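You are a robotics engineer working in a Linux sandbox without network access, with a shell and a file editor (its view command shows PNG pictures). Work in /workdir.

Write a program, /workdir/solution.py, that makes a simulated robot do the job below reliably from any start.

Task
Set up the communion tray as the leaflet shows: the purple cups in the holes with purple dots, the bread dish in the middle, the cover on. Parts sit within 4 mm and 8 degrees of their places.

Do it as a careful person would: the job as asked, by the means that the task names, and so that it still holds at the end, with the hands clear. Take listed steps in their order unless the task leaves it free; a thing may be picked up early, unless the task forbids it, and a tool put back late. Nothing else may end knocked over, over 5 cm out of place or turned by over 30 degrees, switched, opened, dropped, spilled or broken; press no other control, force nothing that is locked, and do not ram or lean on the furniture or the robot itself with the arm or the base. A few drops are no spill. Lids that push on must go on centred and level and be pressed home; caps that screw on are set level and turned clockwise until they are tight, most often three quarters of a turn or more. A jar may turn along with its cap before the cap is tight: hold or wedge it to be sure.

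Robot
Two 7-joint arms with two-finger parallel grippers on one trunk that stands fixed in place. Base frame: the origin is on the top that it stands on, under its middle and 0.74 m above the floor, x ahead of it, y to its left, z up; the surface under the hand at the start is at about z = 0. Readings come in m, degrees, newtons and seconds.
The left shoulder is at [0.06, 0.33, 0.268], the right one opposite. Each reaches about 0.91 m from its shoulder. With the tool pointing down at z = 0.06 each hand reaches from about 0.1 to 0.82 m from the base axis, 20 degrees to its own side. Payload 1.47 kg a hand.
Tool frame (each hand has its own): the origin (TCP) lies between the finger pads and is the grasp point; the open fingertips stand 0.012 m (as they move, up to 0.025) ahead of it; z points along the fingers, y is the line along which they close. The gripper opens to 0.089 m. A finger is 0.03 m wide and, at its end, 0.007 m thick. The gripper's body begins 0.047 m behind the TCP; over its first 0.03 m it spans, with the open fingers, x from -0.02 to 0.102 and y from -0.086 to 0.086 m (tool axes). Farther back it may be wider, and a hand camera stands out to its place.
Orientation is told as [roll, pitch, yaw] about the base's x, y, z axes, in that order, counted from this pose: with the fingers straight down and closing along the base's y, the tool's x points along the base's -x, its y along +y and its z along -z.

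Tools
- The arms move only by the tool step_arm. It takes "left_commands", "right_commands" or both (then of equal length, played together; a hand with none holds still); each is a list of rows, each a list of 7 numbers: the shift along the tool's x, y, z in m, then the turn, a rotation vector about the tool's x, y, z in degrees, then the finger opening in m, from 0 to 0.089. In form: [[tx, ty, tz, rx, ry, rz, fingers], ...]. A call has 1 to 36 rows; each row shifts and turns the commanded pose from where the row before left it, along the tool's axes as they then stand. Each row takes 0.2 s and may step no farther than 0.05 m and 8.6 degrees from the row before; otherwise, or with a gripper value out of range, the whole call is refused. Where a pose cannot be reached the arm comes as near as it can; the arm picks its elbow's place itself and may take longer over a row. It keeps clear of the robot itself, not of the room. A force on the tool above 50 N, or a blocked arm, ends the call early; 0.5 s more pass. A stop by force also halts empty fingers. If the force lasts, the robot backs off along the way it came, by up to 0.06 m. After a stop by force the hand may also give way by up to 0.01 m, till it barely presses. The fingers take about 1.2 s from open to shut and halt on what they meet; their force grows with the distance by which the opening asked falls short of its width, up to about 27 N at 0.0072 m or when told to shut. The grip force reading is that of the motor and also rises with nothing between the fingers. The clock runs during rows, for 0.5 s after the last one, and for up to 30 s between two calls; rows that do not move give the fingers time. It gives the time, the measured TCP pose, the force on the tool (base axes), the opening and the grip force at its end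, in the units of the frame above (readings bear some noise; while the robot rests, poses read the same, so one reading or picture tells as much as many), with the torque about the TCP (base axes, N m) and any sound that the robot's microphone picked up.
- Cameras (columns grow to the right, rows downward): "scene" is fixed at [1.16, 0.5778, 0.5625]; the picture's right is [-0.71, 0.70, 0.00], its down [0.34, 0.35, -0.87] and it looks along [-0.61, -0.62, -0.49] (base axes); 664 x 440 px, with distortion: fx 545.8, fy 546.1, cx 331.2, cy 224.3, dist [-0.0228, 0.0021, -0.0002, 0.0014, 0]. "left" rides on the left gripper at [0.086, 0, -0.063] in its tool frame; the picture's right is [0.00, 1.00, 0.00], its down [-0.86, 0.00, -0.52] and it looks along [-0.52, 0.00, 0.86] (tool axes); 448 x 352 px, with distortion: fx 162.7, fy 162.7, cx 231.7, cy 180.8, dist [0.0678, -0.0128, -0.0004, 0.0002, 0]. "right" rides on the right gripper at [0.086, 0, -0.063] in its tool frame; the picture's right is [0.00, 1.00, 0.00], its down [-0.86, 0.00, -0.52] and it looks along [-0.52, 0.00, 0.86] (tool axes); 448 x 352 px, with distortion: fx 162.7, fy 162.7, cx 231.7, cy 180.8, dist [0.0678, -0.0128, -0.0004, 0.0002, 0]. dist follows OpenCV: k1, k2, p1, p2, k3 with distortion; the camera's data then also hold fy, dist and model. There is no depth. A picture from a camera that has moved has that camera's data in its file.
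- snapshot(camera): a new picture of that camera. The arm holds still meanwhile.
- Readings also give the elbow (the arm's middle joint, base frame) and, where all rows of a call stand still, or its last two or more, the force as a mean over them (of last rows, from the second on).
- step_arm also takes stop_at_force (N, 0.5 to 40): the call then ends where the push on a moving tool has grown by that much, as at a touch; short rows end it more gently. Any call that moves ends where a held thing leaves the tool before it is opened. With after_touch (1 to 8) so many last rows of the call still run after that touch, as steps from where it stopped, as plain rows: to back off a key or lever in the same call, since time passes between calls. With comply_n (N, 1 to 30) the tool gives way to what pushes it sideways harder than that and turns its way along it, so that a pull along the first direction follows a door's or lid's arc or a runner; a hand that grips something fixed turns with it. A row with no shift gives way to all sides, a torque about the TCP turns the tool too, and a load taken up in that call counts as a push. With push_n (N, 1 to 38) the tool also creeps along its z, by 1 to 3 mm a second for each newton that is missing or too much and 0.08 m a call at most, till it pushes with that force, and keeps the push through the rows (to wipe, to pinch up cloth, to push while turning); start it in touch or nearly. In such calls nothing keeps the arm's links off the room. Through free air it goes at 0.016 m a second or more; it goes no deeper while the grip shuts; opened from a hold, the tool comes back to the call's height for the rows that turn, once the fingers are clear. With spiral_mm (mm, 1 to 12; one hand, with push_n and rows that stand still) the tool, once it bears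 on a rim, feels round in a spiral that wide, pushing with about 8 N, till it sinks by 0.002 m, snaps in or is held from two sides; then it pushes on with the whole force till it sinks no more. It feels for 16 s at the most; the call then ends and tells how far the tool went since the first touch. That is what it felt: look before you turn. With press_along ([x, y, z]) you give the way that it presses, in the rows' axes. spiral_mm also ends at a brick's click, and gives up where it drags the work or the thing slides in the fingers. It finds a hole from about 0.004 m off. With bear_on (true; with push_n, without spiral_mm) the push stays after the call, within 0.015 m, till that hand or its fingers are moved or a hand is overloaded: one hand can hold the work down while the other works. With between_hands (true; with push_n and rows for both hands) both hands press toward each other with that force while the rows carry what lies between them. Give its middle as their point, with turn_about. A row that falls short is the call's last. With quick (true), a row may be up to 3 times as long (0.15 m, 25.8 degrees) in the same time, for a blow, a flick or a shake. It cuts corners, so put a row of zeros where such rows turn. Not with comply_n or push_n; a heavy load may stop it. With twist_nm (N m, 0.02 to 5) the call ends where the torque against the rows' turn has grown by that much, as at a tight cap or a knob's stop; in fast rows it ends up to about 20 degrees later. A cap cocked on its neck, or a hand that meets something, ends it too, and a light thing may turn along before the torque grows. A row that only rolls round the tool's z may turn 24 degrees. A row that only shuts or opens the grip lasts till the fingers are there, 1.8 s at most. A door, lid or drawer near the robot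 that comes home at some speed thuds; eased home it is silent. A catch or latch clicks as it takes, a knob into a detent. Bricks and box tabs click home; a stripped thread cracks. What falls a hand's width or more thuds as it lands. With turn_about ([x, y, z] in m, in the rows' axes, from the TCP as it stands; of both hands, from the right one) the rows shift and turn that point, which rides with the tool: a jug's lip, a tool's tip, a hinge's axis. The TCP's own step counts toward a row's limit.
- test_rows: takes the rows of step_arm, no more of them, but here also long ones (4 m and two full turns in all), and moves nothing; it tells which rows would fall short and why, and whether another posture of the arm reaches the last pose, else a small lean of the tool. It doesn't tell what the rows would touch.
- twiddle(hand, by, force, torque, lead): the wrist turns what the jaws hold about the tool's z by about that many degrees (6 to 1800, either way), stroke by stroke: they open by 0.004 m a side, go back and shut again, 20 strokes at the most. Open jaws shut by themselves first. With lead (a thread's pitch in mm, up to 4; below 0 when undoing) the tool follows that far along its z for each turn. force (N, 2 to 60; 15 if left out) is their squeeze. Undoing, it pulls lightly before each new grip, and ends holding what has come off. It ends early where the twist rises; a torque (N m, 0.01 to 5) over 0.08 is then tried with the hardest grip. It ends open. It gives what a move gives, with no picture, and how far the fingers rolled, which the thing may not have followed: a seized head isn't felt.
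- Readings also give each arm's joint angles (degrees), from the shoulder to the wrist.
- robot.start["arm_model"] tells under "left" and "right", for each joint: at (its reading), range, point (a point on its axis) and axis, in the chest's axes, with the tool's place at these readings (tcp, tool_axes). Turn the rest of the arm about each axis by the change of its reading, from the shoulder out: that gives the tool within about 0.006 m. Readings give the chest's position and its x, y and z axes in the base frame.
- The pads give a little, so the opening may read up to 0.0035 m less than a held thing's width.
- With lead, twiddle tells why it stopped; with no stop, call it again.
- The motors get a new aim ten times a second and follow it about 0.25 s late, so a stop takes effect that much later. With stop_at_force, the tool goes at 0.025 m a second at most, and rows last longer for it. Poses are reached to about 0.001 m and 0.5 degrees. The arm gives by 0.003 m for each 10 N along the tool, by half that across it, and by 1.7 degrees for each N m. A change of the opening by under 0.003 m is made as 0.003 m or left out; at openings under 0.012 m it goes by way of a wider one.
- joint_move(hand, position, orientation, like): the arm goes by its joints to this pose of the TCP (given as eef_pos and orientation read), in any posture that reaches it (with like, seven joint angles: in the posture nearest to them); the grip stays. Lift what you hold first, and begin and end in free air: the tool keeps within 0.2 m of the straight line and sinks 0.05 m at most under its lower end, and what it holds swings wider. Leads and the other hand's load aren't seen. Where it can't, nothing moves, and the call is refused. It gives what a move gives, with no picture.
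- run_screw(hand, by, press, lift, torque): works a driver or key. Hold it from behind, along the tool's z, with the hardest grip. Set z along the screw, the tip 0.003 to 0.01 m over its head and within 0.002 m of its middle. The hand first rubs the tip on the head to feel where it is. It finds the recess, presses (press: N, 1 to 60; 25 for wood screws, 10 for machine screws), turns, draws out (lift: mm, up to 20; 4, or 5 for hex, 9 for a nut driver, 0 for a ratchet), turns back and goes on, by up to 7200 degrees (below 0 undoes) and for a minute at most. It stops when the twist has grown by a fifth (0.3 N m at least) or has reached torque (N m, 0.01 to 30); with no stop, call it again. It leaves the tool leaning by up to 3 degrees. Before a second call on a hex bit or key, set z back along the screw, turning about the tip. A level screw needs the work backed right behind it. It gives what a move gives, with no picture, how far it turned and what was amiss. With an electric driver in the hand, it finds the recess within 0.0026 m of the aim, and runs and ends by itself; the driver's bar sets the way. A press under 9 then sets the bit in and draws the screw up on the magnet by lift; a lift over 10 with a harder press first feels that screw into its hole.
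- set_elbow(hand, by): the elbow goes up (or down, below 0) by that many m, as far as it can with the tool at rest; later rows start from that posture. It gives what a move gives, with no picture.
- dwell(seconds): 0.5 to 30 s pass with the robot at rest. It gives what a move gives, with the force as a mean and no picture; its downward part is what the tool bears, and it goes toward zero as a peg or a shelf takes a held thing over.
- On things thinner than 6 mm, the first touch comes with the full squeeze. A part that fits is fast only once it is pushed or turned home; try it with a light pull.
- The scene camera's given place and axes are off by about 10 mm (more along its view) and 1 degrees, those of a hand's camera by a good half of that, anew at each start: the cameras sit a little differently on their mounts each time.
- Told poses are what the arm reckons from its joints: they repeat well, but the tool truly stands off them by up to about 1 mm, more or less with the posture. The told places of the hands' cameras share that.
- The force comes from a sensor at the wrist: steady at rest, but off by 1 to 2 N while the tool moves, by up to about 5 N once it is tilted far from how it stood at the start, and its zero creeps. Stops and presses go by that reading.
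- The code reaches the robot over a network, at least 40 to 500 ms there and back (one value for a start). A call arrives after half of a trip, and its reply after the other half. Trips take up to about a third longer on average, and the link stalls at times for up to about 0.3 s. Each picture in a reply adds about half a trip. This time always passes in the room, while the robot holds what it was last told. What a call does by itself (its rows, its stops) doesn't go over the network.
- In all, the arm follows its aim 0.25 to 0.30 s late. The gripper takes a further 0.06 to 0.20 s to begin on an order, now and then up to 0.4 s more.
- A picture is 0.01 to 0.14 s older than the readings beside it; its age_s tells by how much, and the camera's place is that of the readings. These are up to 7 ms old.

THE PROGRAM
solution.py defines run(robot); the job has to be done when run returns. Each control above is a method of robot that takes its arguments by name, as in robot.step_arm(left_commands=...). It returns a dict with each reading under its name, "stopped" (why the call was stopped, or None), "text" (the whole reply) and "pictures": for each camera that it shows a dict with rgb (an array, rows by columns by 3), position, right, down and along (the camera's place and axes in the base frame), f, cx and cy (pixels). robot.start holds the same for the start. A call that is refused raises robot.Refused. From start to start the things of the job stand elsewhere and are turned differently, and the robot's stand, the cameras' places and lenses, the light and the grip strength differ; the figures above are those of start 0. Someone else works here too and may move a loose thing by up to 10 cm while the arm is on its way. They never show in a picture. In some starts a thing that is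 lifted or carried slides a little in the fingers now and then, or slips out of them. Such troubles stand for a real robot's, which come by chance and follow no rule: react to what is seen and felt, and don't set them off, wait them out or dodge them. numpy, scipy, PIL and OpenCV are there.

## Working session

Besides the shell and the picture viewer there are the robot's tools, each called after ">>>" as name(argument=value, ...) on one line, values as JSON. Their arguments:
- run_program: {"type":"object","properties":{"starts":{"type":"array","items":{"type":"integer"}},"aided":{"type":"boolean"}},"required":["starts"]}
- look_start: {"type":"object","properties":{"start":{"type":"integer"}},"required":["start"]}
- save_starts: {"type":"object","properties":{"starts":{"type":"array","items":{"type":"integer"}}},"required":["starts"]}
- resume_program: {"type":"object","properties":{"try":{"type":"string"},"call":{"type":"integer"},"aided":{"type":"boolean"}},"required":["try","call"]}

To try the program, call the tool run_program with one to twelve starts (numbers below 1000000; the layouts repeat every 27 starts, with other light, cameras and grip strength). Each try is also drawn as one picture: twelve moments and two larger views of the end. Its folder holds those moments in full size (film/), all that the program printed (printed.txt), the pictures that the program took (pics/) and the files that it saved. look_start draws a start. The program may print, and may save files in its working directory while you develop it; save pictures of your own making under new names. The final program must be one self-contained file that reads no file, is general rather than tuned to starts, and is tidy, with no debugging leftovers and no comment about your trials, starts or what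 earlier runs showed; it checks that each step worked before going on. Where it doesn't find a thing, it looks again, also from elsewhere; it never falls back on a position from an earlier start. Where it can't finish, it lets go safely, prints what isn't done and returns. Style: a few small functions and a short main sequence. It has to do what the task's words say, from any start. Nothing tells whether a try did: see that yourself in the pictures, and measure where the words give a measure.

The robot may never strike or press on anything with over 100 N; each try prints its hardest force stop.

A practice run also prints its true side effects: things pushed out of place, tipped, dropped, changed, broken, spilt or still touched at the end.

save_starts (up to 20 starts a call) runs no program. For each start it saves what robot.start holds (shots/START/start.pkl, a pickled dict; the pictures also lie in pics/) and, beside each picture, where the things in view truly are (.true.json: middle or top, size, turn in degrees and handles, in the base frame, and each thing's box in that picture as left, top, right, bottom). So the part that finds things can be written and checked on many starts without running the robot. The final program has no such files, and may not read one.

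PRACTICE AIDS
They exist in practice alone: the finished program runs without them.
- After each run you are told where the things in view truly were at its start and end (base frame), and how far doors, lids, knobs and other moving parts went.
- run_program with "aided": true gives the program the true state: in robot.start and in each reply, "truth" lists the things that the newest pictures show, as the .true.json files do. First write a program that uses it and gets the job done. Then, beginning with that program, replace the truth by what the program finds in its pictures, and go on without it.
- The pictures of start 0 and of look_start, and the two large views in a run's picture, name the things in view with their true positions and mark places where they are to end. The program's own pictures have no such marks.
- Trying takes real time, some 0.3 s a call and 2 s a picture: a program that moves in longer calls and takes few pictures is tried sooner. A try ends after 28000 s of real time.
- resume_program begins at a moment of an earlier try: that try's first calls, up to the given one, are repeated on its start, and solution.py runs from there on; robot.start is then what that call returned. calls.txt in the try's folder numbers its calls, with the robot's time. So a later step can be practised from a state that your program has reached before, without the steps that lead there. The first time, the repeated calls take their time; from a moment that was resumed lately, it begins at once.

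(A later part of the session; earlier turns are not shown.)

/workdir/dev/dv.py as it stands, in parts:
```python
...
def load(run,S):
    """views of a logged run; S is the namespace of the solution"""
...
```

```bash
cd /workdir/runs; cat > /workdir/dev/fin.py <<'E'
# true final state of the cups and the dish from an aided log
import pickle,sys,glob,numpy as np
for d in sorted(glob.glob(f'/workdir/runs/{sys.argv[1]}_*')):
    L=pickle.load(open(d+'/log.pkl','rb')); S=[c[2]['truth'] for c in L if c[0]=='snapshot' and c[2].get('truth')]
    full=[t for t in S if any('insert' in o['name'] for o in t) and sum('n cup' in o['name'] and o['centre'][2]<.03 for o in t)>=12]
    t=full[-1]; ins=[o for o in t if 'insert' in o['name']][0]; c=np.array(ins['centre']); tray=[o for o in t if 'n tray' in o['name']][0]
    H=[c[:2]+.07*np.array([np.cos(a),np.sin(a)]) for a in np.radians(ins['yaw']+30*np.arange(12))]
    cups=[o for o in t if 'n cup' in o['name']]; dish=[o for o in t if 'dish' in o['name']]
    cov=[o for s in S for o in s if 'cover' in o['name']][-1]
    print(d[-12:],'cups off %.1f'%max(1000*min(np.linalg.norm(h-o['centre'][:2]) for h in H) for o in cups),'tilt',max(o['tilt'] for o in cups),'z',max(o['centre'][2] for o in cups),
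      '| dish',[('%.1f'%(1000*np.linalg.norm(c[:2]-o['centre'][:2])),o['tilt'],o['centre'][2]) for o in dish],'| insert',ins['yaw'],'%.1f'%(1000*np.linalg.norm(c[:2]-tray['centre'][:2])),'| cover',cov['yaw'],cov['tilt'],'%.1f'%(1000*np.linalg.norm(np.subtract(cov['centre'],tray['centre'])[:2])))
E
python3 ../dev/fin.py 021; for s in 0 1 4 6 7 10; do echo == $s; grep "INJECTED\|strays\|MISSED\|MISFITS\| shift \|cpu\|STOP" 021_start$s/log.txt | sed 's/holes.*MISFITS/MISFITS/' | cut -c1-140 | head -30; done
```

```text
s/021_start0 cups off 1.8 tilt 0 z 0.023 | dish [('1.0', 0, 0.037)] | insert -91.0 0.0 | cover 90.0 0 1.0
s/021_start1 cups off 2.2 tilt 0 z 0.023 | dish [('1.0', 0, 0.037)] | insert 90.0 1.0 | cover -90.0 0 1.0
/021_start10 cups off 2.6 tilt 0 z 0.023 | dish [('0.0', 0, 0.037)] | insert 90.0 0.0 | cover -90.0 0 1.4
s/021_start4 cups off 313.7 tilt 84 z 0.025 | dish [('426.2', 12, 0.02)] | insert 0.0 1.0 | cover -90.0 0 0.0
s/021_start6 cups off 2.4 tilt 0 z 0.023 | dish [('0.0', 0, 0.037)] | insert -89.0 1.4 | cover 91.0 0 1.4
s/021_start7 cups off 126.6 tilt 84 z 0.023 | dish [('377.6', 0, 0.022)] | insert 180.0 1.4 | cover 88.0 0 358.3
== 0
 219.8 #215 INJECTED cup 0.084
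 349.5 #338 shift [ left <purple cup [0.6233 0.072  0.0116] t82 b114 d[ 1.3  1.  -1.4] t84 y39.0>]
 378.9 #361 shift [ left <purple cup [0.5007 0.4237 0.0108] t80 b55 FALSE>]
 532.4 #505 INJECTED cup 0.018
 614.2 #591   strays 8.8 [[0.713 <white cup [ 0.4813 -0.0842  0.0305] t53 b172 d[ 1.3  0.8 -0.5] t50 y148.0>] [0.693 <white cup [ 0.4817 -0.
 626.5 #592 shift [ right <white cup [ 0.4813 -0.0842  0.0305] t53 b172 d[ 1.3  0.8 -0.5] t50 y148.0>]
 735.6 #700   strays 8.4 []
 765.4 #717 INJECTED cup 0.074
 852.7 #802 INJECTED cup 0.02
 936.1 #888   strays 7.0 [[0.633 <white cup [ 0.4796 -0.0664  0.0335] t86 b161 d[0.6 0.6 0.5] t85 y-121.0>] [0.624 <white cup [ 0.4798 -0.06
 946.6 #889 shift [ right <white cup [ 0.4796 -0.0664  0.0335] t86 b161 d[0.6 0.6 0.5] t85 y-121.0>]
1177.7 #1112 shift [ right <white cup [ 0.4406 -0.2275  0.0196] t89 b-101 d[-0.4 -0.5  0.6] t84 y-25.0>]
1202.9 #1134 shift [ right <white cup [ 0.4988 -0.3424  0.019 ] t87 b-100 d[-0.2 -1.4  0. ] t84 y-175.0>]
1227.3 #1156 shift [ right <white cup [ 0.532  -0.2692  0.0211] t93 b-100 FALSE>]
1250.6 #1178 shift [ right <white cup [ 0.532  -0.2694  0.0211] t93 b-100 d[ 1.  -0.4  2.1] t84 y-175.0>]
1274.0 #1200 shift [ right <white cup [ 0.532  -0.2697  0.0214] t93 b-100 d[-0.  -0.7  2.4] t84 y-176.0>]
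1329.2 #1248 shift [ right <white cup [ 0.4275 -0.3845  0.0204] t90 b-85 d[0.5 1.5 1.4] t84 y-8.0>]
1386.5 #1297 shift [ left <white cup [0.7312 0.2227 0.0152] t85 b-5 d[ 0.2 -0.3  3.2] t85 y84.0>]
1468.0 #1363 INJECTED bread dish 0.029
1585.3 #1472 INJECTED cover 0.162
1648.9 #1533   MISFITS [[0.654 <white cup [0.4899 0.0352 0.0242] t24 b-129 d[ 5.9  1.2 -0.8] t24 y101.0>] [0.725 <white cup [0.4609 0.0065 0
1719.2 #1603   MISFITS [[0.595 <white cup [0.4884 0.0355 0.0246] t23 b-122 d[ 4.4  1.5 -0.4] t24 y101.0>] [0.711 <white cup [0.4605 0.0064 0
1719.2 #1603 shift [ left <white cup [0.4605 0.0064 0.0234] t9 b-1 d[ 0.5 -2.6 -1.6] t15 y-45.0>]
1891.2 #1760 INJECTED cover 0.047
1997.7 #1863 cpu 336.373016834 MB 460
== 1
 214.1 #190 INJECTED cup 0.074
 314.6 #275 INJECTED cup 0.078
 520.0 #450 shift [ right <purple cup [ 0.5278 -0.4632  0.0115] t82 b-95 d[-1.2 -0.2 -1.5] t84 y-9.0>]
 585.7 #499 shift [ left <purple cup [0.5697 0.127  0.0163] t83 b76 d[ 0.7 -0.  -1.7] t82 y-11.0>]
 649.3 #547 shift [ left <purple cup [0.6074 0.1012 0.0124] t85 b-17 d[-0.6 -0.8 -0.6] t84 y-111.0>]
 678.2 #570 shift [ left <purple cup [0.5636 0.4417 0.0151] t82 b-5 FALSE>]
 758.4 #634 INJECTED cup 0.043
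 882.5 #746 INJECTED cup 0.093
 981.3 #833   strays 8.4 []
1041.2 #877 INJECTED cup 0.039
1204.6 #1024 shift [ right <white cup [ 0.5246 -0.1467  0.0153] t89 b-90 d[-0.4 -1.7  0.3] t72 y144.0>]
1267.3 #1073 shift [ left <white cup [0.6438 0.0502 0.0122] t84 b-10 d[ 0.8  0.2 -0.8] t84 y-85.0>]
1329.3 #1121 shift [ left <white cup [0.5763 0.0985 0.0122] t85 b16 d[ 1.3  0.5 -0.8] t84 y121.0>]
1496.6 #1258 cpu 195.187996098 MB 432
== 4
 220.5 #214 INJECTED cup 0.102
 315.5 #303   strays 8.1 [[0.693 <purple cup [0.4709 0.0017 0.0331] t85 b-121 d[-0.1  0.7 -0.9] t84 y-17.0>] [0.685 <purple cup [0.4709 0.00
 327.2 #304 shift [ right <purple cup [0.4709 0.0017 0.0331] t85 b-121 d[-0.1  0.7 -0.9] t84 y-17.0>]
 490.1 #447 shift [ right <purple cup [ 0.5004 -0.3367  0.0181] t84 b-10 d[ 0.4 -0.7 -0.9] t84 y95.0>]
 644.7 #589 INJECTED cup 0.018
 729.5 #675   strays 7.4 [[0.577 <white cup [ 0.4469 -0.0588  0.0335] t70 b161 d[-1.1  1.2  1.5] t63 y51.0>]]
 741.3 #676 shift [ right <purple cup [ 0.4434 -0.0264  0.023 ] t0 b0 d[-0.6 -1.4 -1. ] t2 y-119.0>]
 857.3 #785   strays 7.8 [[0.580 <white cup [ 0.4469 -0.0589  0.0324] t71 b161 d[-1.1  1.1  1.4] t61 y54.0>]]
 868.6 #786 shift [ right <white cup [ 0.4469 -0.0589  0.0324] t71 b161 d[-1.1  1.1  1.4] t61 y54.0>]
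 991.8 #892 INJECTED cup 0.059
1081.1 #978   strays 8.5 [[0.688 <purple cup [ 0.4567 -0.0973  0.0465] t2 b-0 d[ 1.7  1.7 -0.5] t8 y-79.0>] [0.684 <purple cup [ 0.4568 -0.0
1093.2 #979 shift [ right <purple cup [ 0.4567 -0.0973  0.0465] t2 b-0 d[ 1.7  1.7 -0.5] t8 y-79.0>]
1244.9 #1114 INJECTED cup 0.046
1387.1 #1252 INJECTED cup 0.071
1463.7 #1322 shift [ left <white cup [0.6456 0.0581 0.0118] t85 b-2 d[ 0.6  1.1 -1.2] t84 y-91.0>]
1527.0 #1371 shift [ right <white cup [ 0.4261 -0.3497  0.0192] t86 b-99 d[ 0.1 -0.7  0.2] t84 y169.0>]
1553.8 #1393 shift [ right <white cup [ 0.5009 -0.3338  0.0204] t90 b-98 FALSE>]
1636.2 #1457 INJECTED bread dish 0.058
1727.5 #1545   strays 7.8 [[0.730 <gold bread dish [ 0.5273 -0.0668  0.0519] t44 b106 d[-0.7  0.2 -0.1] t44 y130.0>] [0.729 <gold bread dish
1727.5 #1545 MISSED communion cup [0.549, -0.089, 0.023] 0 from tray 0.071
1727.5 #1545 MISSED communion cup [0.514, -0.099, 0.023] 0 from tray 0.072
1740.7 #1547 shift [ right <gold bread dish [ 0.5273 -0.0668  0.0519] t44 b106 d[-0.7  0.2 -0.1] t44 y130.0>]
2019.2 #1799 INJECTED cover 0.18
2101.1 #1870 INJECTED cover 0.19
2164.6 #1932 cpu 366.049233688 MB 435
== 6
 211.4 #187 INJECTED cup 0.095
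 349.4 #300 INJECTED cup 0.098
 461.2 #396 shift [ right <purple cup [ 0.5416 -0.1428  0.0138] t83 b22 d[0.6 0.2 0.8] t82 y147.0>]
 490.0 #418 shift [ right <purple cup [ 0.5002 -0.3324  0.0206] t81 b168 FALSE>]
 518.5 #440 shift [ right <purple cup [ 0.5009 -0.3324  0.0155] t80 b-99 d[ 0.9  2.6 -3.5] t84 y-86.0>]
 590.0 #489 shift [ left <purple cup [0.5982 0.0193 0.0138] t84 b137 d[-0.8  1.3  0.8] t84 y-131.0>]
 622.5 #512 shift [ left <purple cup [0.4889 0.418  0.0119] t80 b55 FALSE>]
 711.7 #576 INJECTED cup 0.054
 820.8 #663 INJECTED cup 0.013
 921.4 #750   strays 7.5 [[0.718 <white cup [0.4951 0.0151 0.0318] t63 b-97 d[-0.9  1.1  0.8] t62 y39.0>] [0.528 <white cup [0.497  0.0145 0
 932.8 #751 shift [ right <purple cup [0.4619 0.0301 0.023 ] t0 b0 d[0.9 1.1 0. ] t0 y-10.0>]
1063.2 #860   strays 6.7 [[0.740 <white cup [0.4953 0.0152 0.0315] t63 b-97 d[-0.7  1.2  0.5] t62 y39.0>] [0.515 <white cup [0.4966 0.0144 0
1073.8 #861 shift [ right <white cup [0.4953 0.0152 0.0315] t63 b-97 d[-0.7  1.2  0.5] t62 y39.0>]
1241.6 #993 INJECTED cup 0.023
1337.2 #1079   strays 7.8 [[0.774 <white cup [ 0.4218 -0.0921  0.0334] t74 b153 d[-0.2  0.9  0.4] t71 y91.0>] [0.488 <white cup [ 0.424  -0.
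1348.9 #1080 shift [ right <white cup [ 0.4218 -0.0921  0.0334] t74 b153 d[-0.2  0.9  0.4] t71 y91.0>]
1676.1 #1356 shift [ right <white cup [ 0.4882 -0.3731  0.0191] t87 b-99 d[-0.8 -1.1  0.1] t84 y-173.0>]
1767.7 #1421 INJECTED bread dish 0.024
1863.7 #1507   strays 8.6 [[0.452 <white cup [0.493  0.0302 0.041 ] t40 b-77 d[-3.  11.2 18. ] t0 y89.0>]]
1919.2 #1547 INJECTED cover 0.066
2071.5 #1672 INJECTED cover 0.156
2183.6 #1764 cpu 331.872768601 MB 437
== 7
 416.5 #323 INJECTED cup 0.011
 525.2 #409   strays 8.6 [[0.611 <purple cup [ 0.5282 -0.099   0.0334] t82 b124 d[0.2 0.  0.4] t82 y37.0>] [0.596 <purple cup [ 0.5283 -0.09
 538.8 #410 shift [ right <purple cup [ 0.5282 -0.099   0.0334] t82 b124 d[0.2 0.  0.4] t82 y37.0>]
 697.0 #528 shift [ right <purple cup [ 0.4998 -0.3328  0.0187] t85 b172 d[-0.2  0.2 -0.3] t84 y84.0>]
 728.1 #550 shift [ right <purple cup [ 0.522  -0.2691  0.0177] t81 b-99 FALSE>]
 850.6 #640 INJECTED cup 0.048
 962.7 #725 INJECTED cup 0.093
1109.0 #837 INJECTED cup 0.09
1225.6 #927   strays 5.6 [[0.453 <white cup [0.57   0.0326 0.0376] t44 b-80 d[-4.  11.6 14.6] t0 y83.0>]]
1225.6 #927 MISSED tray cover [0.446, 0.307, 0.058] 0 from tray 0.358
1331.8 #1006 shift [ right <white cup [ 0.7206 -0.1104  0.0129] t86 b-35 d[-1.4  0.6 -0.1] t84 y58.0>]
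1429.4 #1086 shift [ left <white cup [0.5397 0.1499 0.0176] t85 b131 d[-0.3 -1.1 -1.4] t84 y39.0>]
1462.9 #1108 shift [ left <white cup [0.5427 0.4384 0.0128] t85 b85 FALSE>]
1539.0 #1157 shift [ right <white cup [ 0.7212 -0.1113  0.0131] t86 b-33 d[-0.8 -0.3  0.1] t84 y59.0>]
1665.7 #1258   strays 8.3 [[0.457 <white cup [ 0.5739 -0.106   0.0402] t80 b-91 d[-0.1 -6.  17.2] t0 y99.0>]]
1714.1 #1285 shift [ right <white cup [ 0.7216 -0.1105  0.0129] t85 b-33 d[-0.4  0.5 -0.1] t84 y59.0>]
1824.2 #1366 shift [ right <white cup [ 0.7213 -0.1111  0.012 ] t86 b-34 d[-0.7 -0.1 -1. ] t84 y59.0>]
1934.9 #1447 shift [ right <white cup [ 0.7217 -0.1112  0.0138] t85 b-33 d[-0.3 -0.2  0.8] t84 y59.0>]
2059.4 #1548   strays 7.4 [[0.503 <white cup [ 0.5703 -0.1092  0.0381] t41 b70 d[-3.7 -9.2 15.1] t0 y99.0>]]
2071.8 #1549 shift [ right <white cup [ 0.7214 -0.111   0.0128] t86 b-34 d[-0.6  0.  -0.2] t84 y59.0>]
2179.1 #1630 shift [ right <white cup [ 0.7214 -0.1105  0.0125] t86 b-33 d[-0.6  0.5 -0.5] t84 y59.0>]
2286.2 #1711 shift [ right <white cup [ 0.7217 -0.1113  0.0148] t84 b-33 d[-0.3 -0.3  1.8] t84 y59.0>]
2396.6 #1794 shift [ right <white cup [ 0.7214 -0.1111  0.0132] t85 b-34 d[-0.6 -0.1  0.2] t84 y59.0>]
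2501.5 #1875 shift [ right <white cup [ 0.7214 -0.1107  0.013 ] t85 b-33 d[-0.6  0.3 -0. ] t84 y59.0>]
2607.0 #1956 shift [ right <white cup [ 0.7214 -0.1106  0.0135] t86 b-34 d[-0.6  0.4  0.5] t84 y59.0>]
2717.2 #2038 shift [ right <white cup [ 0.7213 -0.1109  0.0131] t85 b-33 d[-0.7  0.1  0.1] t84 y59.0>]
2830.4 #2120 cpu 424.200906962 MB 435
== 10
 241.9 #217 INJECTED cup 0.029
 331.9 #305   strays 9.0 [[0.659 <purple cup [ 0.5241 -0.0825  0.0314] t82 b140 d[ 0.1  0.5 -1.6] t82 y53.0>] [0.568 <purple cup [ 0.5242 -0
 345.4 #306 shift [ right <purple cup [ 0.5241 -0.0825  0.0314] t82 b140 d[ 0.1  0.5 -1.6] t82 y53.0>]
 474.2 #413 INJECTED cup 0.109
 548.0 #481 shift [ left <purple cup [0.7246 0.3449 0.0111] t84 b20 d[-0.4  0.9 -1.9] t84 y-67.0>]
 617.7 #530 shift [ right <purple cup [ 0.5765 -0.1643  0.0156] t92 b112 d[-0.5 -0.3 -0.4] t94 y-148.0>]
 648.3 #553 shift [ right <purple cup [ 0.489  -0.3316  0.0174] t83 b171 d[-1.   0.4 -1.6] t84 y84.0>]
 674.8 #575 shift [ right <purple cup [ 0.5219 -0.2705  0.0172] t79 b-102 FALSE>]
 700.9 #597 shift [ right <purple cup [ 0.5214 -0.27    0.0173] t80 b-99 d[-0.6 -0.  -1.7] t84 y171.0>]
 761.6 #646 shift [ right <purple cup [ 0.427  -0.3864  0.0177] t84 b94 d[ 0.   0.6 -1.3] t84 y171.0>]
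 866.9 #736 INJECTED cup 0.037
1075.5 #936 shift [ right <white cup [ 0.5279 -0.2166  0.0184] t85 b73 d[-1.1  0.4 -0.6] t82 y157.0>]
1124.8 #974 INJECTED cup 0.044
1204.0 #1042 shift [ left <white cup [0.7246 0.1342 0.012 ] t85 b-5 d[-0.4  0.2 -1. ] t84 y83.0>]
1263.5 #1080 INJECTED cup 0.071
1339.5 #1150 shift [ left <white cup [0.4423 0.0756 0.0128] t77 b-167 d[-0.7 -0.4 -0.2] t84 y-73.0>]
1370.9 #1173 shift [ left <white cup [0.4996 0.4194 0.0118] t79 b54 FALSE>]
1437.2 #1222 shift [ right <white cup [ 0.4599 -0.1208  0.0139] t83 b-120 d[-1.1  0.2  0.9] t84 y153.0>]
1465.3 #1244 shift [ right <white cup [ 0.5006 -0.3285  0.0206] t90 b-100 FALSE>]
1548.4 #1309 INJECTED bread dish 0.042
1637.7 #1395   strays 9.5 [[0.879 <gold bread dish [ 0.5549 -0.0792  0.0573] t1 b-0 d[-0.1  0.8 -0.7] t0 y-69.0>] [0.878 <gold bread dish [ 
1637.7 #1395 MISSED communion cup [0.538, -0.092, 0.023] 0 from tray 0.069
1637.7 #1395 MISSED communion cup [0.573, -0.083, 0.023] 0 from tray 0.069
1650.9 #1396 shift [ right <gold bread dish [ 0.5549 -0.0792  0.0573] t1 b-0 d[-0.1  0.8 -0.7] t0 y-69.0>]
1867.5 #1575 cpu 253.118373596 MB 471
```

```bash
cd /workdir/runs; grep -v "^           \|FALSE" 021_start7/log.txt | grep -B12 -m3 "fingers met" | cut -c1-200
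```

```text
1327.3 #1001   feel True [-0.2  0.5  7.7] z 0.0554
1330.2 #1003   grip 0.0416 0.0417 0.1 [0.0, 0.8, -0.6]
1331.8 #1006   holes 9 ['0.76w'] 
1331.8 #1006 shift [ right <white cup [ 0.7206 -0.1104  0.0129] t86 b-35 d[-1.4  0.6 -0.1] t84 y58.0>]
1331.8 #1006   shift.free_spot [right] -> [[ 0.5005 -0.326   0.006 ] ]
1331.8 #1006 pick [ right <white cup [ 0.7206 -0.1104  0.0129] t86 b-35 d[-1.4  0.6 -0.1] t84 y58.0>]
1337.1 #1012   inspect.polished [] -> [0.787 <white cup [ 0.7216 -0.1115  0.0148] t84 b-35 d[-0.4 -0.5  1.8] t84 y58.0>]
1337.1 #1012   pick.best_grasp [right] -> [0.040 [ 0.7346 -0.1206  0.0293] M]
1342.5 #1016   pick.fit [[v1008 v1011 v1015]] -> <white cup [ 0.7215 -0.1115  0.0138] t85 b-35 d[-0.5 -0.5  0.8] t84 y58.0>
1342.5 #1016     support 0.77
1342.5 #1016     support 0.78
1346.7 #1018   feel True [-2.6 -1.2  7.8] z 0.0358
1346.7 #1018 MISHAP the fingers met something on the way to the cup
--
1530.3 #1151   feel True [0.2 0.2 6. ] z 0.0529
1533.2 #1153   grip 0.0416 0.0411 0.1 [0.0, -0.9, 1.4]
1534.8 #1156   holes 10 ['0.75w'] 
1539.0 #1157 shift [ right <white cup [ 0.7212 -0.1113  0.0131] t86 b-33 d[-0.8 -0.3  0.1] t84 y59.0>]
1539.0 #1157   shift.free_spot [right] -> [[ 0.5005 -0.3325  0.006 ] ]
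1539.0 #1157 pick [ right <white cup [ 0.7212 -0.1113  0.0131] t86 b-33 d[-0.8 -0.3  0.1] t84 y59.0>]
1545.3 #1163   inspect.polished [] -> [0.790 <white cup [ 0.7214 -0.111   0.0138] t84 b-34 d[-0.6  0.   0.8] t84 y59.0>]
1545.3 #1163   pick.best_grasp [right] -> [0.040 [ 0.7346 -0.1199  0.0282] M]
1551.4 #1167   pick.fit [[v1159 v1162 v1166]] -> <white cup [ 0.7213 -0.111   0.0131] t85 b-34 d[-0.7 -0.   0.1] t84 y59.0>
1551.4 #1167     support 0.79
1551.4 #1167     support 0.78
1555.5 #1169   feel True [-5.1 -1.8  8.4] z 0.0356
1555.5 #1169 MISHAP the fingers met something on the way to the cup
--
1704.9 #1279   feel True [-0.7 -0.5  7.1] z 0.0513
1707.8 #1281   grip 0.0424 0.042 0.1 [0.0, -0.4, 0.9]
1710.1 #1284   holes 11 ['0.73w'] 
1714.1 #1285 shift [ right <white cup [ 0.7216 -0.1105  0.0129] t85 b-33 d[-0.4  0.5 -0.1] t84 y59.0>]
1714.1 #1285   shift.free_spot [right] -> [[ 0.4991 -0.3256  0.006 ] ]
1714.1 #1285 pick [ right <white cup [ 0.7216 -0.1105  0.0129] t85 b-33 d[-0.4  0.5 -0.1] t84 y59.0>]
1720.2 #1291   inspect.polished [] -> [0.798 <white cup [ 0.7216 -0.1113  0.0129] t84 b-34 d[-0.4 -0.3 -0.1] t84 y59.0>]
1720.2 #1291   pick.best_grasp [right] -> [0.040 [ 0.7348 -0.1202  0.0272] M]
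1725.3 #1295   pick.fit [[v1287 v1290 v1294]] -> <white cup [ 0.7216 -0.1112  0.0128] t85 b-34 d[-0.4 -0.2 -0.2] t84 y59.0>
1725.3 #1295     support 0.77
1725.3 #1295     support 0.8
1730.2 #1297   feel True [-5.7 -1.6  8.9] z 0.0357
1730.2 #1297 MISHAP the fingers met something on the way to the cup
```

```bash
cd /workdir/runs; grep -v "^           \|FALSE" 021_start4/log.txt | awk '$1>1740' | cut -c1-220 | grep -v "support\|prior\|find.pol" | head -70; cd ../dev; python3 - <<'E'
import pickle
L=pickle.load(open('../runs/021_start7/log.pkl','rb'))
for i in range(1291,1298):
    n,k,o=L[i]
    if n=='step_arm': print(i,len(k['right_commands']),o['right_eef_pos'],o['right_orientation'],o['right_joint angles'],o['right_ft_force'],o['stopped'])
E
```

```text
1740.7 #1547   joint_move [-16.0, -8.5, -1.5, 121.0, -0.1, 67.5, -17.7]
1740.7 #1547 shift [ right <gold bread dish [ 0.5273 -0.0668  0.0519] t44 b106 d[-0.7  0.2 -0.1] t44 y130.0>]
1740.7 #1547   shift.free_spot [right] -> [[ 0.5005 -0.3325  0.006 ] ]
1740.7 #1547 pick [ right <gold bread dish [ 0.5273 -0.0668  0.0519] t44 b106 d[-0.7  0.2 -0.1] t44 y130.0>]
1746.0 #1553   inspect.polished [] -> [0.701 <gold bread dish [ 0.5289 -0.0675  0.0533] t45 b105 d[ 0.9 -0.5  1.3] t44 y130.0>]
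1746.0 #1553   pick.best_grasp [right] -> [0.012 [ 0.5265 -0.0587  0.0773] M]
1751.4 #1557   pick.fit [[v1549 v1552 v1556]] -> <gold bread dish [ 0.5288 -0.0673  0.0531] t44 b106 d[ 0.8 -0.3  1.1] t44 y130.0>
1755.5 #1559   feel False [-0.3  1.4  0.3] z 0.0774
1757.8 #1560   grip 0.047 0.0549 25.4 [-0.7, -1.4, 1.4]
1764.9 #1565   feel True [ 0.4  0.7 11.1] z 0.0542
1766.4 #1566   grip 0.0789 0.0787 0.0 [-1.0, -1.5, 1.2]
1775.9 #1574   joint_move [29.0, 20.6, 0.4, 98.2, -0.2, 61.2, 29.7]
1838.6 #1636   joint_move [36.0, 20.6, 1.4, 101.6, -0.6, 57.5, -32.5]
1838.6 #1638   holes 12 ['0.73p', '0.67w', '0.70w', '0.81p', '0.63w', '0.39w', '0.84p', '0.70w', '0.78w', '0.75p', '0.79w', '0.70w', '0.15w'] < insert [ 0.5137 -0.0267  0.0195] t0 b-0 d[-0.3  0.3  0.5] t0 y0.0> < tray [ 
1838.6 #1638 survey
1844.4 #1639 pick [ right <gold bread dish [ 0.4994 -0.3353  0.0204] t3 b0 d[ 0.4 -0.3 -1.6] t0 y92.0> -90.000]
1848.3 #1645   inspect.polished [] -> [0.919 <gold bread dish [ 0.4993 -0.3357  0.0219] t2 b-0 d[ 0.3 -0.7 -0.1] t0 y92.0>]
1848.3 #1645   pick.best_grasp [right] -> [0.108 [ 0.5    -0.3352  0.0459] M]
1853.6 #1649   pick.fit [[v1641 v1644 v1648]] -> <gold bread dish [ 0.4996 -0.3356  0.0225] t1 b-0 d[ 0.6 -0.6  0.5] t0 y92.0>
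1857.0 #1651   feel False [ 0.4  0.1 -0.2] z 0.0463
1858.6 #1652   grip 0.047 0.0555 20.8 [-0.7, -1.5, 1.6]
1858.6 #1652 place [ right  -90.000]
1863.0 #1657   check_grip.fit [[v1656] M] -> <gold bread dish [ 0.513  -0.0275  0.0712] t0 b3 d[ 0.  -0.5  1.2] t1 y94.0>
1863.0 #1657   follow.best_fit [[v1656] [< insert [ 0.5137 -0.0267  0.0195] t0 b-0 d[-0.3  0.3  0.5] t0 y0.0> < insert [ 0.5167 -0.0267  0.0195] t0 b-0 d[2.7 0.3 0.5] t0 y0.0> < insert [ 0.5152 -0.0241  0.0195] t0 b-0 d[
1867.1 #1660   feel True [0.1 0.4 9.4] z 0.0619
1868.5 #1661   grip 0.0675 0.0673 0.1 [-0.6, -1.3, 1.2]
1869.8 #1664   holes 13 ['0.83g'] 
1884.8 #1677   inspect.polished [] -> [0.668 <gold cover [0.4594 0.2533 0.0548] t1 b88 d[-0.5  0.3  1.8] t0 y87.0>]
1896.6 #1689   holes 12 ['0.75p', '0.68w', '0.67w', '0.81p', '0.64w', '0.38w', '0.85p', '0.74w', '0.80w', '0.75p', '0.79w', '0.68w', '0.94g'] < insert [ 0.5135 -0.0266  0.0195] t0 b-0 d[-0.5  0.4  0.5] t0 y0.0> < tray [ 
1896.6 #1689 MISHAP a part has left its place
1896.6 #1689 recover []
1973.2 #1758   holes 13 ['0.75p', '0.64w', '0.65w', '0.81p', '0.65w', '0.39w', '0.81p', '0.75w', '0.78w', '0.74p', '0.78w', '0.69w', '0.94g'] < insert [ 0.5136 -0.0266  0.0195] t0 b-0 d[-0.4  0.4  0.5] t0 y0.0> < tray [ 
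1973.2 #1758 survey
1985.0 #1770   inspect.polished [] -> [0.668 <gold cover [0.4595 0.2531 0.0549] t1 b88 d[-0.4  0.1  1.9] t0 y87.0>]
1998.3 #1781   joint_move [35.6, 20.7, 1.6, 101.5, -0.5, 57.7, -32.7]
1998.3 #1783   holes 13 ['0.74p', '0.64w', '0.70w', '0.81p', '0.64w', '0.40w', '0.84p', '0.71w', '0.81w', '0.76p', '0.78w', '0.62w', '0.94g'] < insert [ 0.5137 -0.0267  0.0195] t0 b-0 d[-0.3  0.3  0.5] t0 y0.0> < tray [ 
1998.3 #1783 pick [ left <gold cover [0.4595 0.2531 0.0549] t1 b88 d[-0.4  0.1  1.9] t0 y87.0>]
2003.3 #1789   inspect.polished [] -> [0.671 <gold cover [0.4592 0.2534 0.0546] t1 b87 d[-0.7  0.4  1.6] t0 y87.0>]
2003.3 #1789   pick.best_grasp [left] -> [0.150 [0.46   0.2533 0.1016] M]
2007.8 #1793   pick.fit [[v1785 v1788 v1792]] -> <gold cover [0.4592 0.2533 0.0544] t1 b87 d[-0.7  0.3  1.4] t0 y87.0>
2011.5 #1795   feel False [-0.3 -0.7  0.1] z 0.1015
2013.2 #1796   grip 0.0025 0.0099 17.8 [-0.4, 0.5, 0.4]
2013.2 #1796 place [ left  90]
2019.2 #1799   grip 0.0025 0.0028 0.0 [-0.2, 0.6, -0.2]
2019.2 #1799 INJECTED cover 0.18
2019.2 #1799 MISHAP dropped
2019.2 #1799 recover []
2030.6 #1811   inspect.polished [] -> [0.653 <gold cover [0.4795 0.1522 0.0718] t10 b21 d[0.4 0.1 0.7] t10 y21.0>]
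2030.6 #1811   set_on_tray.sits [] -> 
2030.6 #1811 pick [ left <gold cover [0.4795 0.1522 0.0718] t10 b21 d[0.4 0.1 0.7] t10 y21.0>]
2035.8 #1817   inspect.polished [] -> [0.656 <gold cover [0.4792 0.1521 0.0715] t10 b21 d[ 0.1 -0.   0.4] t10 y21.0>]
2035.8 #1817   pick.best_grasp [left] -> [0.078 [0.4779 0.1603 0.1178] M]
2040.0 #1821   pick.fit [[v1813 v1816 v1820]] -> <gold cover [0.4793 0.1522 0.0714] t10 b21 d[0.2 0.1 0.3] t10 y21.0>
2043.8 #1823   feel False [0.4 0.  0.1] z 0.1178
2045.4 #1824   grip 0.0025 0.0099 19.3 [-0.2, 0.6, 0.0]
2045.4 #1824 put_back [ left]
2052.1 #1828   feel True [-0.7 -0.1  7.4] z 0.1009
2053.6 #1829   grip 0.0216 0.0217 0.1 [-0.3, 0.3, -0.1]
2065.7 #1842   inspect.polished [] -> [0.702 <gold cover [0.4593 0.2517 0.0546] t1 b88 d[ 0.4 -0.3  1.6] t0 y87.0>]
2079.0 #1854   holes 13 ['0.75p', '0.65w', '0.68w', '0.80p', '0.68w', '0.40w', '0.84p', '0.76w', '0.80w', '0.72p', '0.80w', '0.69w', '0.94g'] < insert [ 0.5137 -0.0268  0.0195] t0 b-0 d[-0.3  0.2  0.5] t0 y0.0> < tray [ 
2079.0 #1854 pick [ left <gold cover [0.4593 0.2517 0.0546] t1 b88 d[ 0.4 -0.3  1.6] t0 y87.0>]
2084.7 #1860   inspect.polished [] -> [0.706 <gold cover [0.459  0.2517 0.055 ] t1 b88 d[ 0.1 -0.3  2. ] t0 y87.0>]
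2084.7 #1860   pick.best_grasp [left] -> [0.150 [0.46   0.2517 0.102 ] M]
2089.3 #1864   pick.fit [[v1856 v1859 v1863]] -> <gold cover [0.4589 0.2517 0.0544] t1 b88 d[-0.  -0.3  1.4] t0 y87.0>
2094.0 #1866   feel False [ 0.8  0.6 -0.3] z 0.1011
2095.7 #1867   grip 0.0025 0.0099 16.8 [-1.1, 0.5, 0.2]
2095.7 #1867 place [ left  90]
2101.1 #1870   grip 0.0025 0.0031 0.0 [-0.1, 0.5, -0.1]
2101.1 #1870 INJECTED cover 0.19
2101.1 #1870 MISHAP dropped
1291 8 [0.7345, -0.1194, 0.1494] [-24.1, 18.1, 142.4] [14.7, 33.3, 3.0, 96.3, -3.3, 20.7, 53.1] [0.2, 2.0, -0.6] None
1292 3 [0.7223, -0.1256, 0.0524] [-24.4, 18.4, 141.7] [16.1, 41.6, 0.9, 101.0, -3.6, 7.2, 54.3] [-0.1, 0.8, -0.4] None
1295 1 [0.7202, -0.1226, 0.0509] [-23.9, 18.4, 142.4] [16.5, 41.6, 0.8, 101.0, -3.8, 7.7, 54.2] [0.2, 1.5, -0.8] None
1296 8 [0.7291, -0.1217, 0.0357] [-23.8, 18.3, 142.4] [16.3, 44.9, 0.8, 98.0, -3.6, 7.4, 53.9] [0.1, 1.5, -0.1] stopped in row 7 (right hand): the force on the tool changed by as much as was asked; the commanded pose now lies on the row's line, as far along as the tool got
1297 5 [0.7286, -0.1216, 0.1994] [-23.8, 18.3, 142.4] [15.7, 28.0, 1.8, 95.8, -2.1, 26.5, 52.4] [0.3, 1.5, -0.8] None
```

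```bash
cd /workdir; wc -l dev/s*.py; cat dev/mk.sh; cat dev/s1_geo.py
```

```text
  240 dev/s1_geo.py
  257 dev/s2_vis.py
  218 dev/s3_arm.py
  454 dev/s4_job.py
   11 dev/sheet.py
    8 dev/st.py
 1188 total
cd /workdir/dev
if [ "$1" = final ]; then cat s1_geo.py s2_vis.py s3_arm.py s4_job.py > ../solution.py; else cat s1_geo.py s2_vis.py s3_arm.py s4_job.py log.py > ../solution.py; fi
if [ "$1" = drop ]; then sed -i "s/^_DROPS = .*#INJECT/_DROPS = $2/" ../solution.py; fi
python3 -m py_compile ../solution.py && wc -l ../solution.py; rm -rf ../__pycache__
"""Sets up the communion tray: insert, purple cups, white cups, bread dish, cover.

Things are found by matching their outlines to the edges in the pictures of the hands' cameras.
Lengths are in metres and angles in degrees.
"""
import itertools
from dataclasses import dataclass, replace

import cv2
import numpy as np
from scipy import ndimage
from scipy.spatial.transform import Rotation

UP = np.array([0.0, 0.0, 1.0])
FLAT = np.array([1.0, 1.0, 0.0])
LEVEL = np.eye(3)
DOWN_TOOL = np.diag([-1.0, 1.0, -1.0])


# ---------------------------------------------------------------- geometry

def length(v):
    return np.sqrt(np.einsum("...i,...i", v, v))


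def apart(a, b):
    return length((a - b) * FLAT)


def unit(v):
    return v / np.maximum(length(v), 1e-12)[..., None]


def heading(degrees):
    a = np.radians(degrees)
    return np.stack([np.cos(a), np.sin(a), 0 * a], -1)


def bearing(v):
    return np.degrees(np.arctan2(v[1], v[0]))


def spin(turn):
    return Rotation.from_rotvec(turn, degrees=True).as_matrix()


def swing(axis):
    """Rotation vector of the shortest turn that takes the vertical to this axis."""
    across = np.cross(UP, axis)
    return unit(across + [1e-9, 0, 0]) * np.degrees(np.arctan2(length(across), axis[2]))


def tool_axes(yaw, lean=(0, 0, 0)):
    return spin(lean) @ spin(UP * yaw) @ DOWN_TOOL


def at_height(point, z):
    return np.array([point[0], point[1], z])


# ---------------------------------------------------------------- the parts

def circle(radius, height, count, centre=(0, 0)):
    """Points and tangents of a level circle, as an array of count by 2 by 3."""
    angles = np.arange(count) * 360 / count
    return np.stack([at_height(centre, height) + radius * heading(angles), heading(angles + 90)], 1)


def segment(start, end, count):
    points = np.linspace(start, end, count + 2)[1:-1]
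    return np.stack([points, 0 * points + unit(np.subtract(end, start))], 1)


def seen_through(mouth, eye, ring):
    """The part of a ring inside a vessel that shows through its mouth."""
    points = ring[:, 0]
    crossing = points - (eye - points) * points[:, 2:] / (eye[2] - points[:, 2:])
    return ring[(length(crossing) < mouth) & (eye[2] > 0)]


def cone_outline(foot, rim, height, eye):
    limit = rim + (rim - foot) / height * eye[2]
    rings = (circle(rim, 0, 40), eye[2] > 0), (circle(foot, -height, 24), eye[2] < -height)
    lines = [ring[(unit(ring[:, 0] * FLAT) @ eye > limit) | end_on] for ring, end_on in rings]
    if length(eye * FLAT) > abs(limit):
        for side in (1, -1):
            out = heading(bearing(eye) + side * np.degrees(np.arccos(limit / length(eye * FLAT))))
            lines.append(segment(*[rim * out, foot * out - height * UP][::-side], 12))
    return lines


def cup_outline(eye):
    return cone_outline(0.0105, 0.0155, 0.038, eye)


def dish_outline(eye):
    return cone_outline(0.0217, 0.0267, 0.032, eye) + [seen_through(0.026, eye, circle(0.0215, -0.03, 32))]


def tray_outline(eye):
    return [circle(0.097, 0, 100), circle(0.0938, 0, 50)]


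def empty_tray_outline(eye):
    return tray_outline(eye) + [seen_through(0.093, eye, circle(0.088, depth, 50)) for depth in (-0.01, -0.025)]


def insert_outline(eye, filled=()):
    holes = [circle(0.015, 0.021, 24, HOLES[hole]) if hole in filled else
             circle(0.018, 0, 28, HOLES[hole]) if hole in PURPLE_HOLES else
             circle(0.0138, 0, 20, HOLES[hole]) for hole in range(12)]
    return [circle(0.0925, 0, 72)] + holes + [circle(0.0069, 0, 12, 0.6 * HOLES[hole]) for hole in PURPLE_HOLES]


def cross_outline(eye):
    return [CROSS]


def cover_outline(eye):
    skirt, foot = circle(0.1022, -0.0845, 120), circle(0.1022, -0.094, 120)
    outside = unit(skirt[:, 0] * FLAT) @ eye - 0.1022
    return [foot[outside > 0], skirt[(outside <= 0) & (-outside < eye[2] + 0.0845)], CROSS]


CROSS = np.vstack([line for x, y in itertools.product((1, -1), (0.0046, -0.0046))
                   for line in (segment([0.005 * x, y, -0.004], [0.018 * x, y, -0.004], 7),
                                segment([0, y, 0.01], [0.0046 * x, y, 0.01], 2),
                                segment([0.018 * x, 0, -0.004], [0.018 * x, y, -0.004], 2))])


def leeway(shift, height, tilt, yaw=0, swell=0):
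    """Likely errors: the shifts along and the turns about x, y and z, and the pixels by which the outline swells."""
    return shift, shift, height, tilt, tilt, yaw, swell


@dataclass(frozen=True)
class Kind:
    """A kind of part. Its frame has z along its axis and the origin where the fingers pinch it."""
    name: str
    outline: object     # the lines that an eye at a given place sees
    slack: tuple        # how far its pose may be off from a first guess
    foot: float         # depth of the foot under the origin
    discs: tuple        # (height, radius) of discs that enclose it
    width: float = 0    # gap of the fingers that hold it
    hold: float = 0     # height of the TCP over the origin when it is held
    seat: float = 0     # height of the origin over the table when it sits in its place
    entry: float = 0    # how deep it goes into its place

    @property
    def radius(self):
        return max(radius for _, radius in self.discs)


HOLES = np.vstack([0.07 * heading(30.0 * np.arange(12)), 0 * UP])
MIDDLE = 12
PURPLE_HOLES = [0, 3, 6, 9]
WHITE_HOLES = [hole for hole in range(12) if hole not in PURPLE_HOLES]
MAT = 0.006

TRAY = Kind("tray", tray_outline, leeway(0.004, 0.0003, 0), 0.028, ((0, 0.098),))
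EMPTY_TRAY = replace(TRAY, outline=empty_tray_outline)
INSERT = Kind("insert", insert_outline, leeway(0.01, 0.01, 2, 5), 0.003,
              ((0, 0.093), (0.016, 0.028)), 0.054, 0.023, 0.021, 0.01)
CUP = Kind("cup", cup_outline, leeway(0.004, 0.003, 1.5, 10, 1), 0.038,
           ((0, 0.016), (-0.016, 0.014), (-0.032, 0.012)), 0.03, 0.011, 0.042, 0.017)
DISH = Kind("bread dish", dish_outline, leeway(0.004, 0.004, 25, 0, 1), 0.032,
            ((0, 0.028), (-0.032, 0.024)), 0.054, 0.008, 0.053, 0.016)
COVER = Kind("cover", cover_outline, leeway(0.004, 0.002, 2, 10), 0.094,
             ((0.01, 0.019), (-0.038, 0.07), (-0.052, 0.09), (-0.066, 0.103)), 0.0095, 0, 0.115, 0.007)


@dataclass(eq=False)
class Part:
    kind: Kind
    pos: np.ndarray
    axes: np.ndarray
    colour: str = None

    def moved(self, shift, turn=(0, 0, 0)):
        return replace(self, pos=self.pos + shift, axes=spin(turn) @ self.axes)

    def rocked(self, shift):
        """The part tipped about its foot, so that its origin shifts that far."""
        return self.moved(shift, swing(shift + self.kind.foot * UP))

    def drawn_as(self, outline):
        return replace(self, kind=replace(self.kind, outline=outline))

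    def point(self, local):
        return self.pos + local @ self.axes.T

    def lines(self, eye):
        return np.vstack(self.kind.outline((eye - self.pos) @ self.axes))

    @property
    def axis(self):
        return self.axes[:, 2]

    @property
    def tilt(self):
        return length(swing(self.axis))

    @property
    def slack(self):
        loose = self.tilt > {CUP: 10, DISH: 10, COVER: 4}.get(self.kind, 180)
        return leeway(0.004, 0.004, 15, 15, self.kind.slack[6]) if loose else self.kind.slack

    @property
    def middle(self):
        return self.pos - self.axis * self.kind.foot / 2

    @property
    def discs(self):
        """Rows of x, y, top and radius of upright cylinders that enclose the part."""
        lift = length(self.axis * FLAT)
        return [[*(self.point(height * UP) + lift * radius * UP), radius] for height, radius in self.kind.discs]

    @property
    def lowest(self):
        ends = (0, self.kind.radius), (-self.kind.foot, self.kind.discs[-1][1])
        return min(self.point(height * UP)[2] - length(self.axis * FLAT) * radius for height, radius in ends)

    def span(self, direction):
        """The gap of fingers that close on the part in this direction."""
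        return self.kind.foot if abs(self.axis @ direction) > 0.7 else self.kind.width


def resting(kind, ground, yaw=0, colour=None):
    return Part(kind, UP * (ground + kind.foot), spin(UP * yaw), colour)


def toppled(kind, ground, tilt, colour=None):
    """A round part with this tilt on this ground, leaning in every direction."""
    parts = [Part(kind, 0 * UP, spin(tilt * heading(yaw)), colour) for yaw in range(0, 360, 15 if tilt % 180 else 360)]
    return [part.moved((ground - part.lowest) * UP) for part in parts]


def lodged(kind, height, tilts):
    """A round part with its middle at this height and any of these tilts, leaning in every direction."""
    return [part.moved(height * UP - part.middle) for tilt in tilts for part in toppled(kind, 0, tilt)]
```

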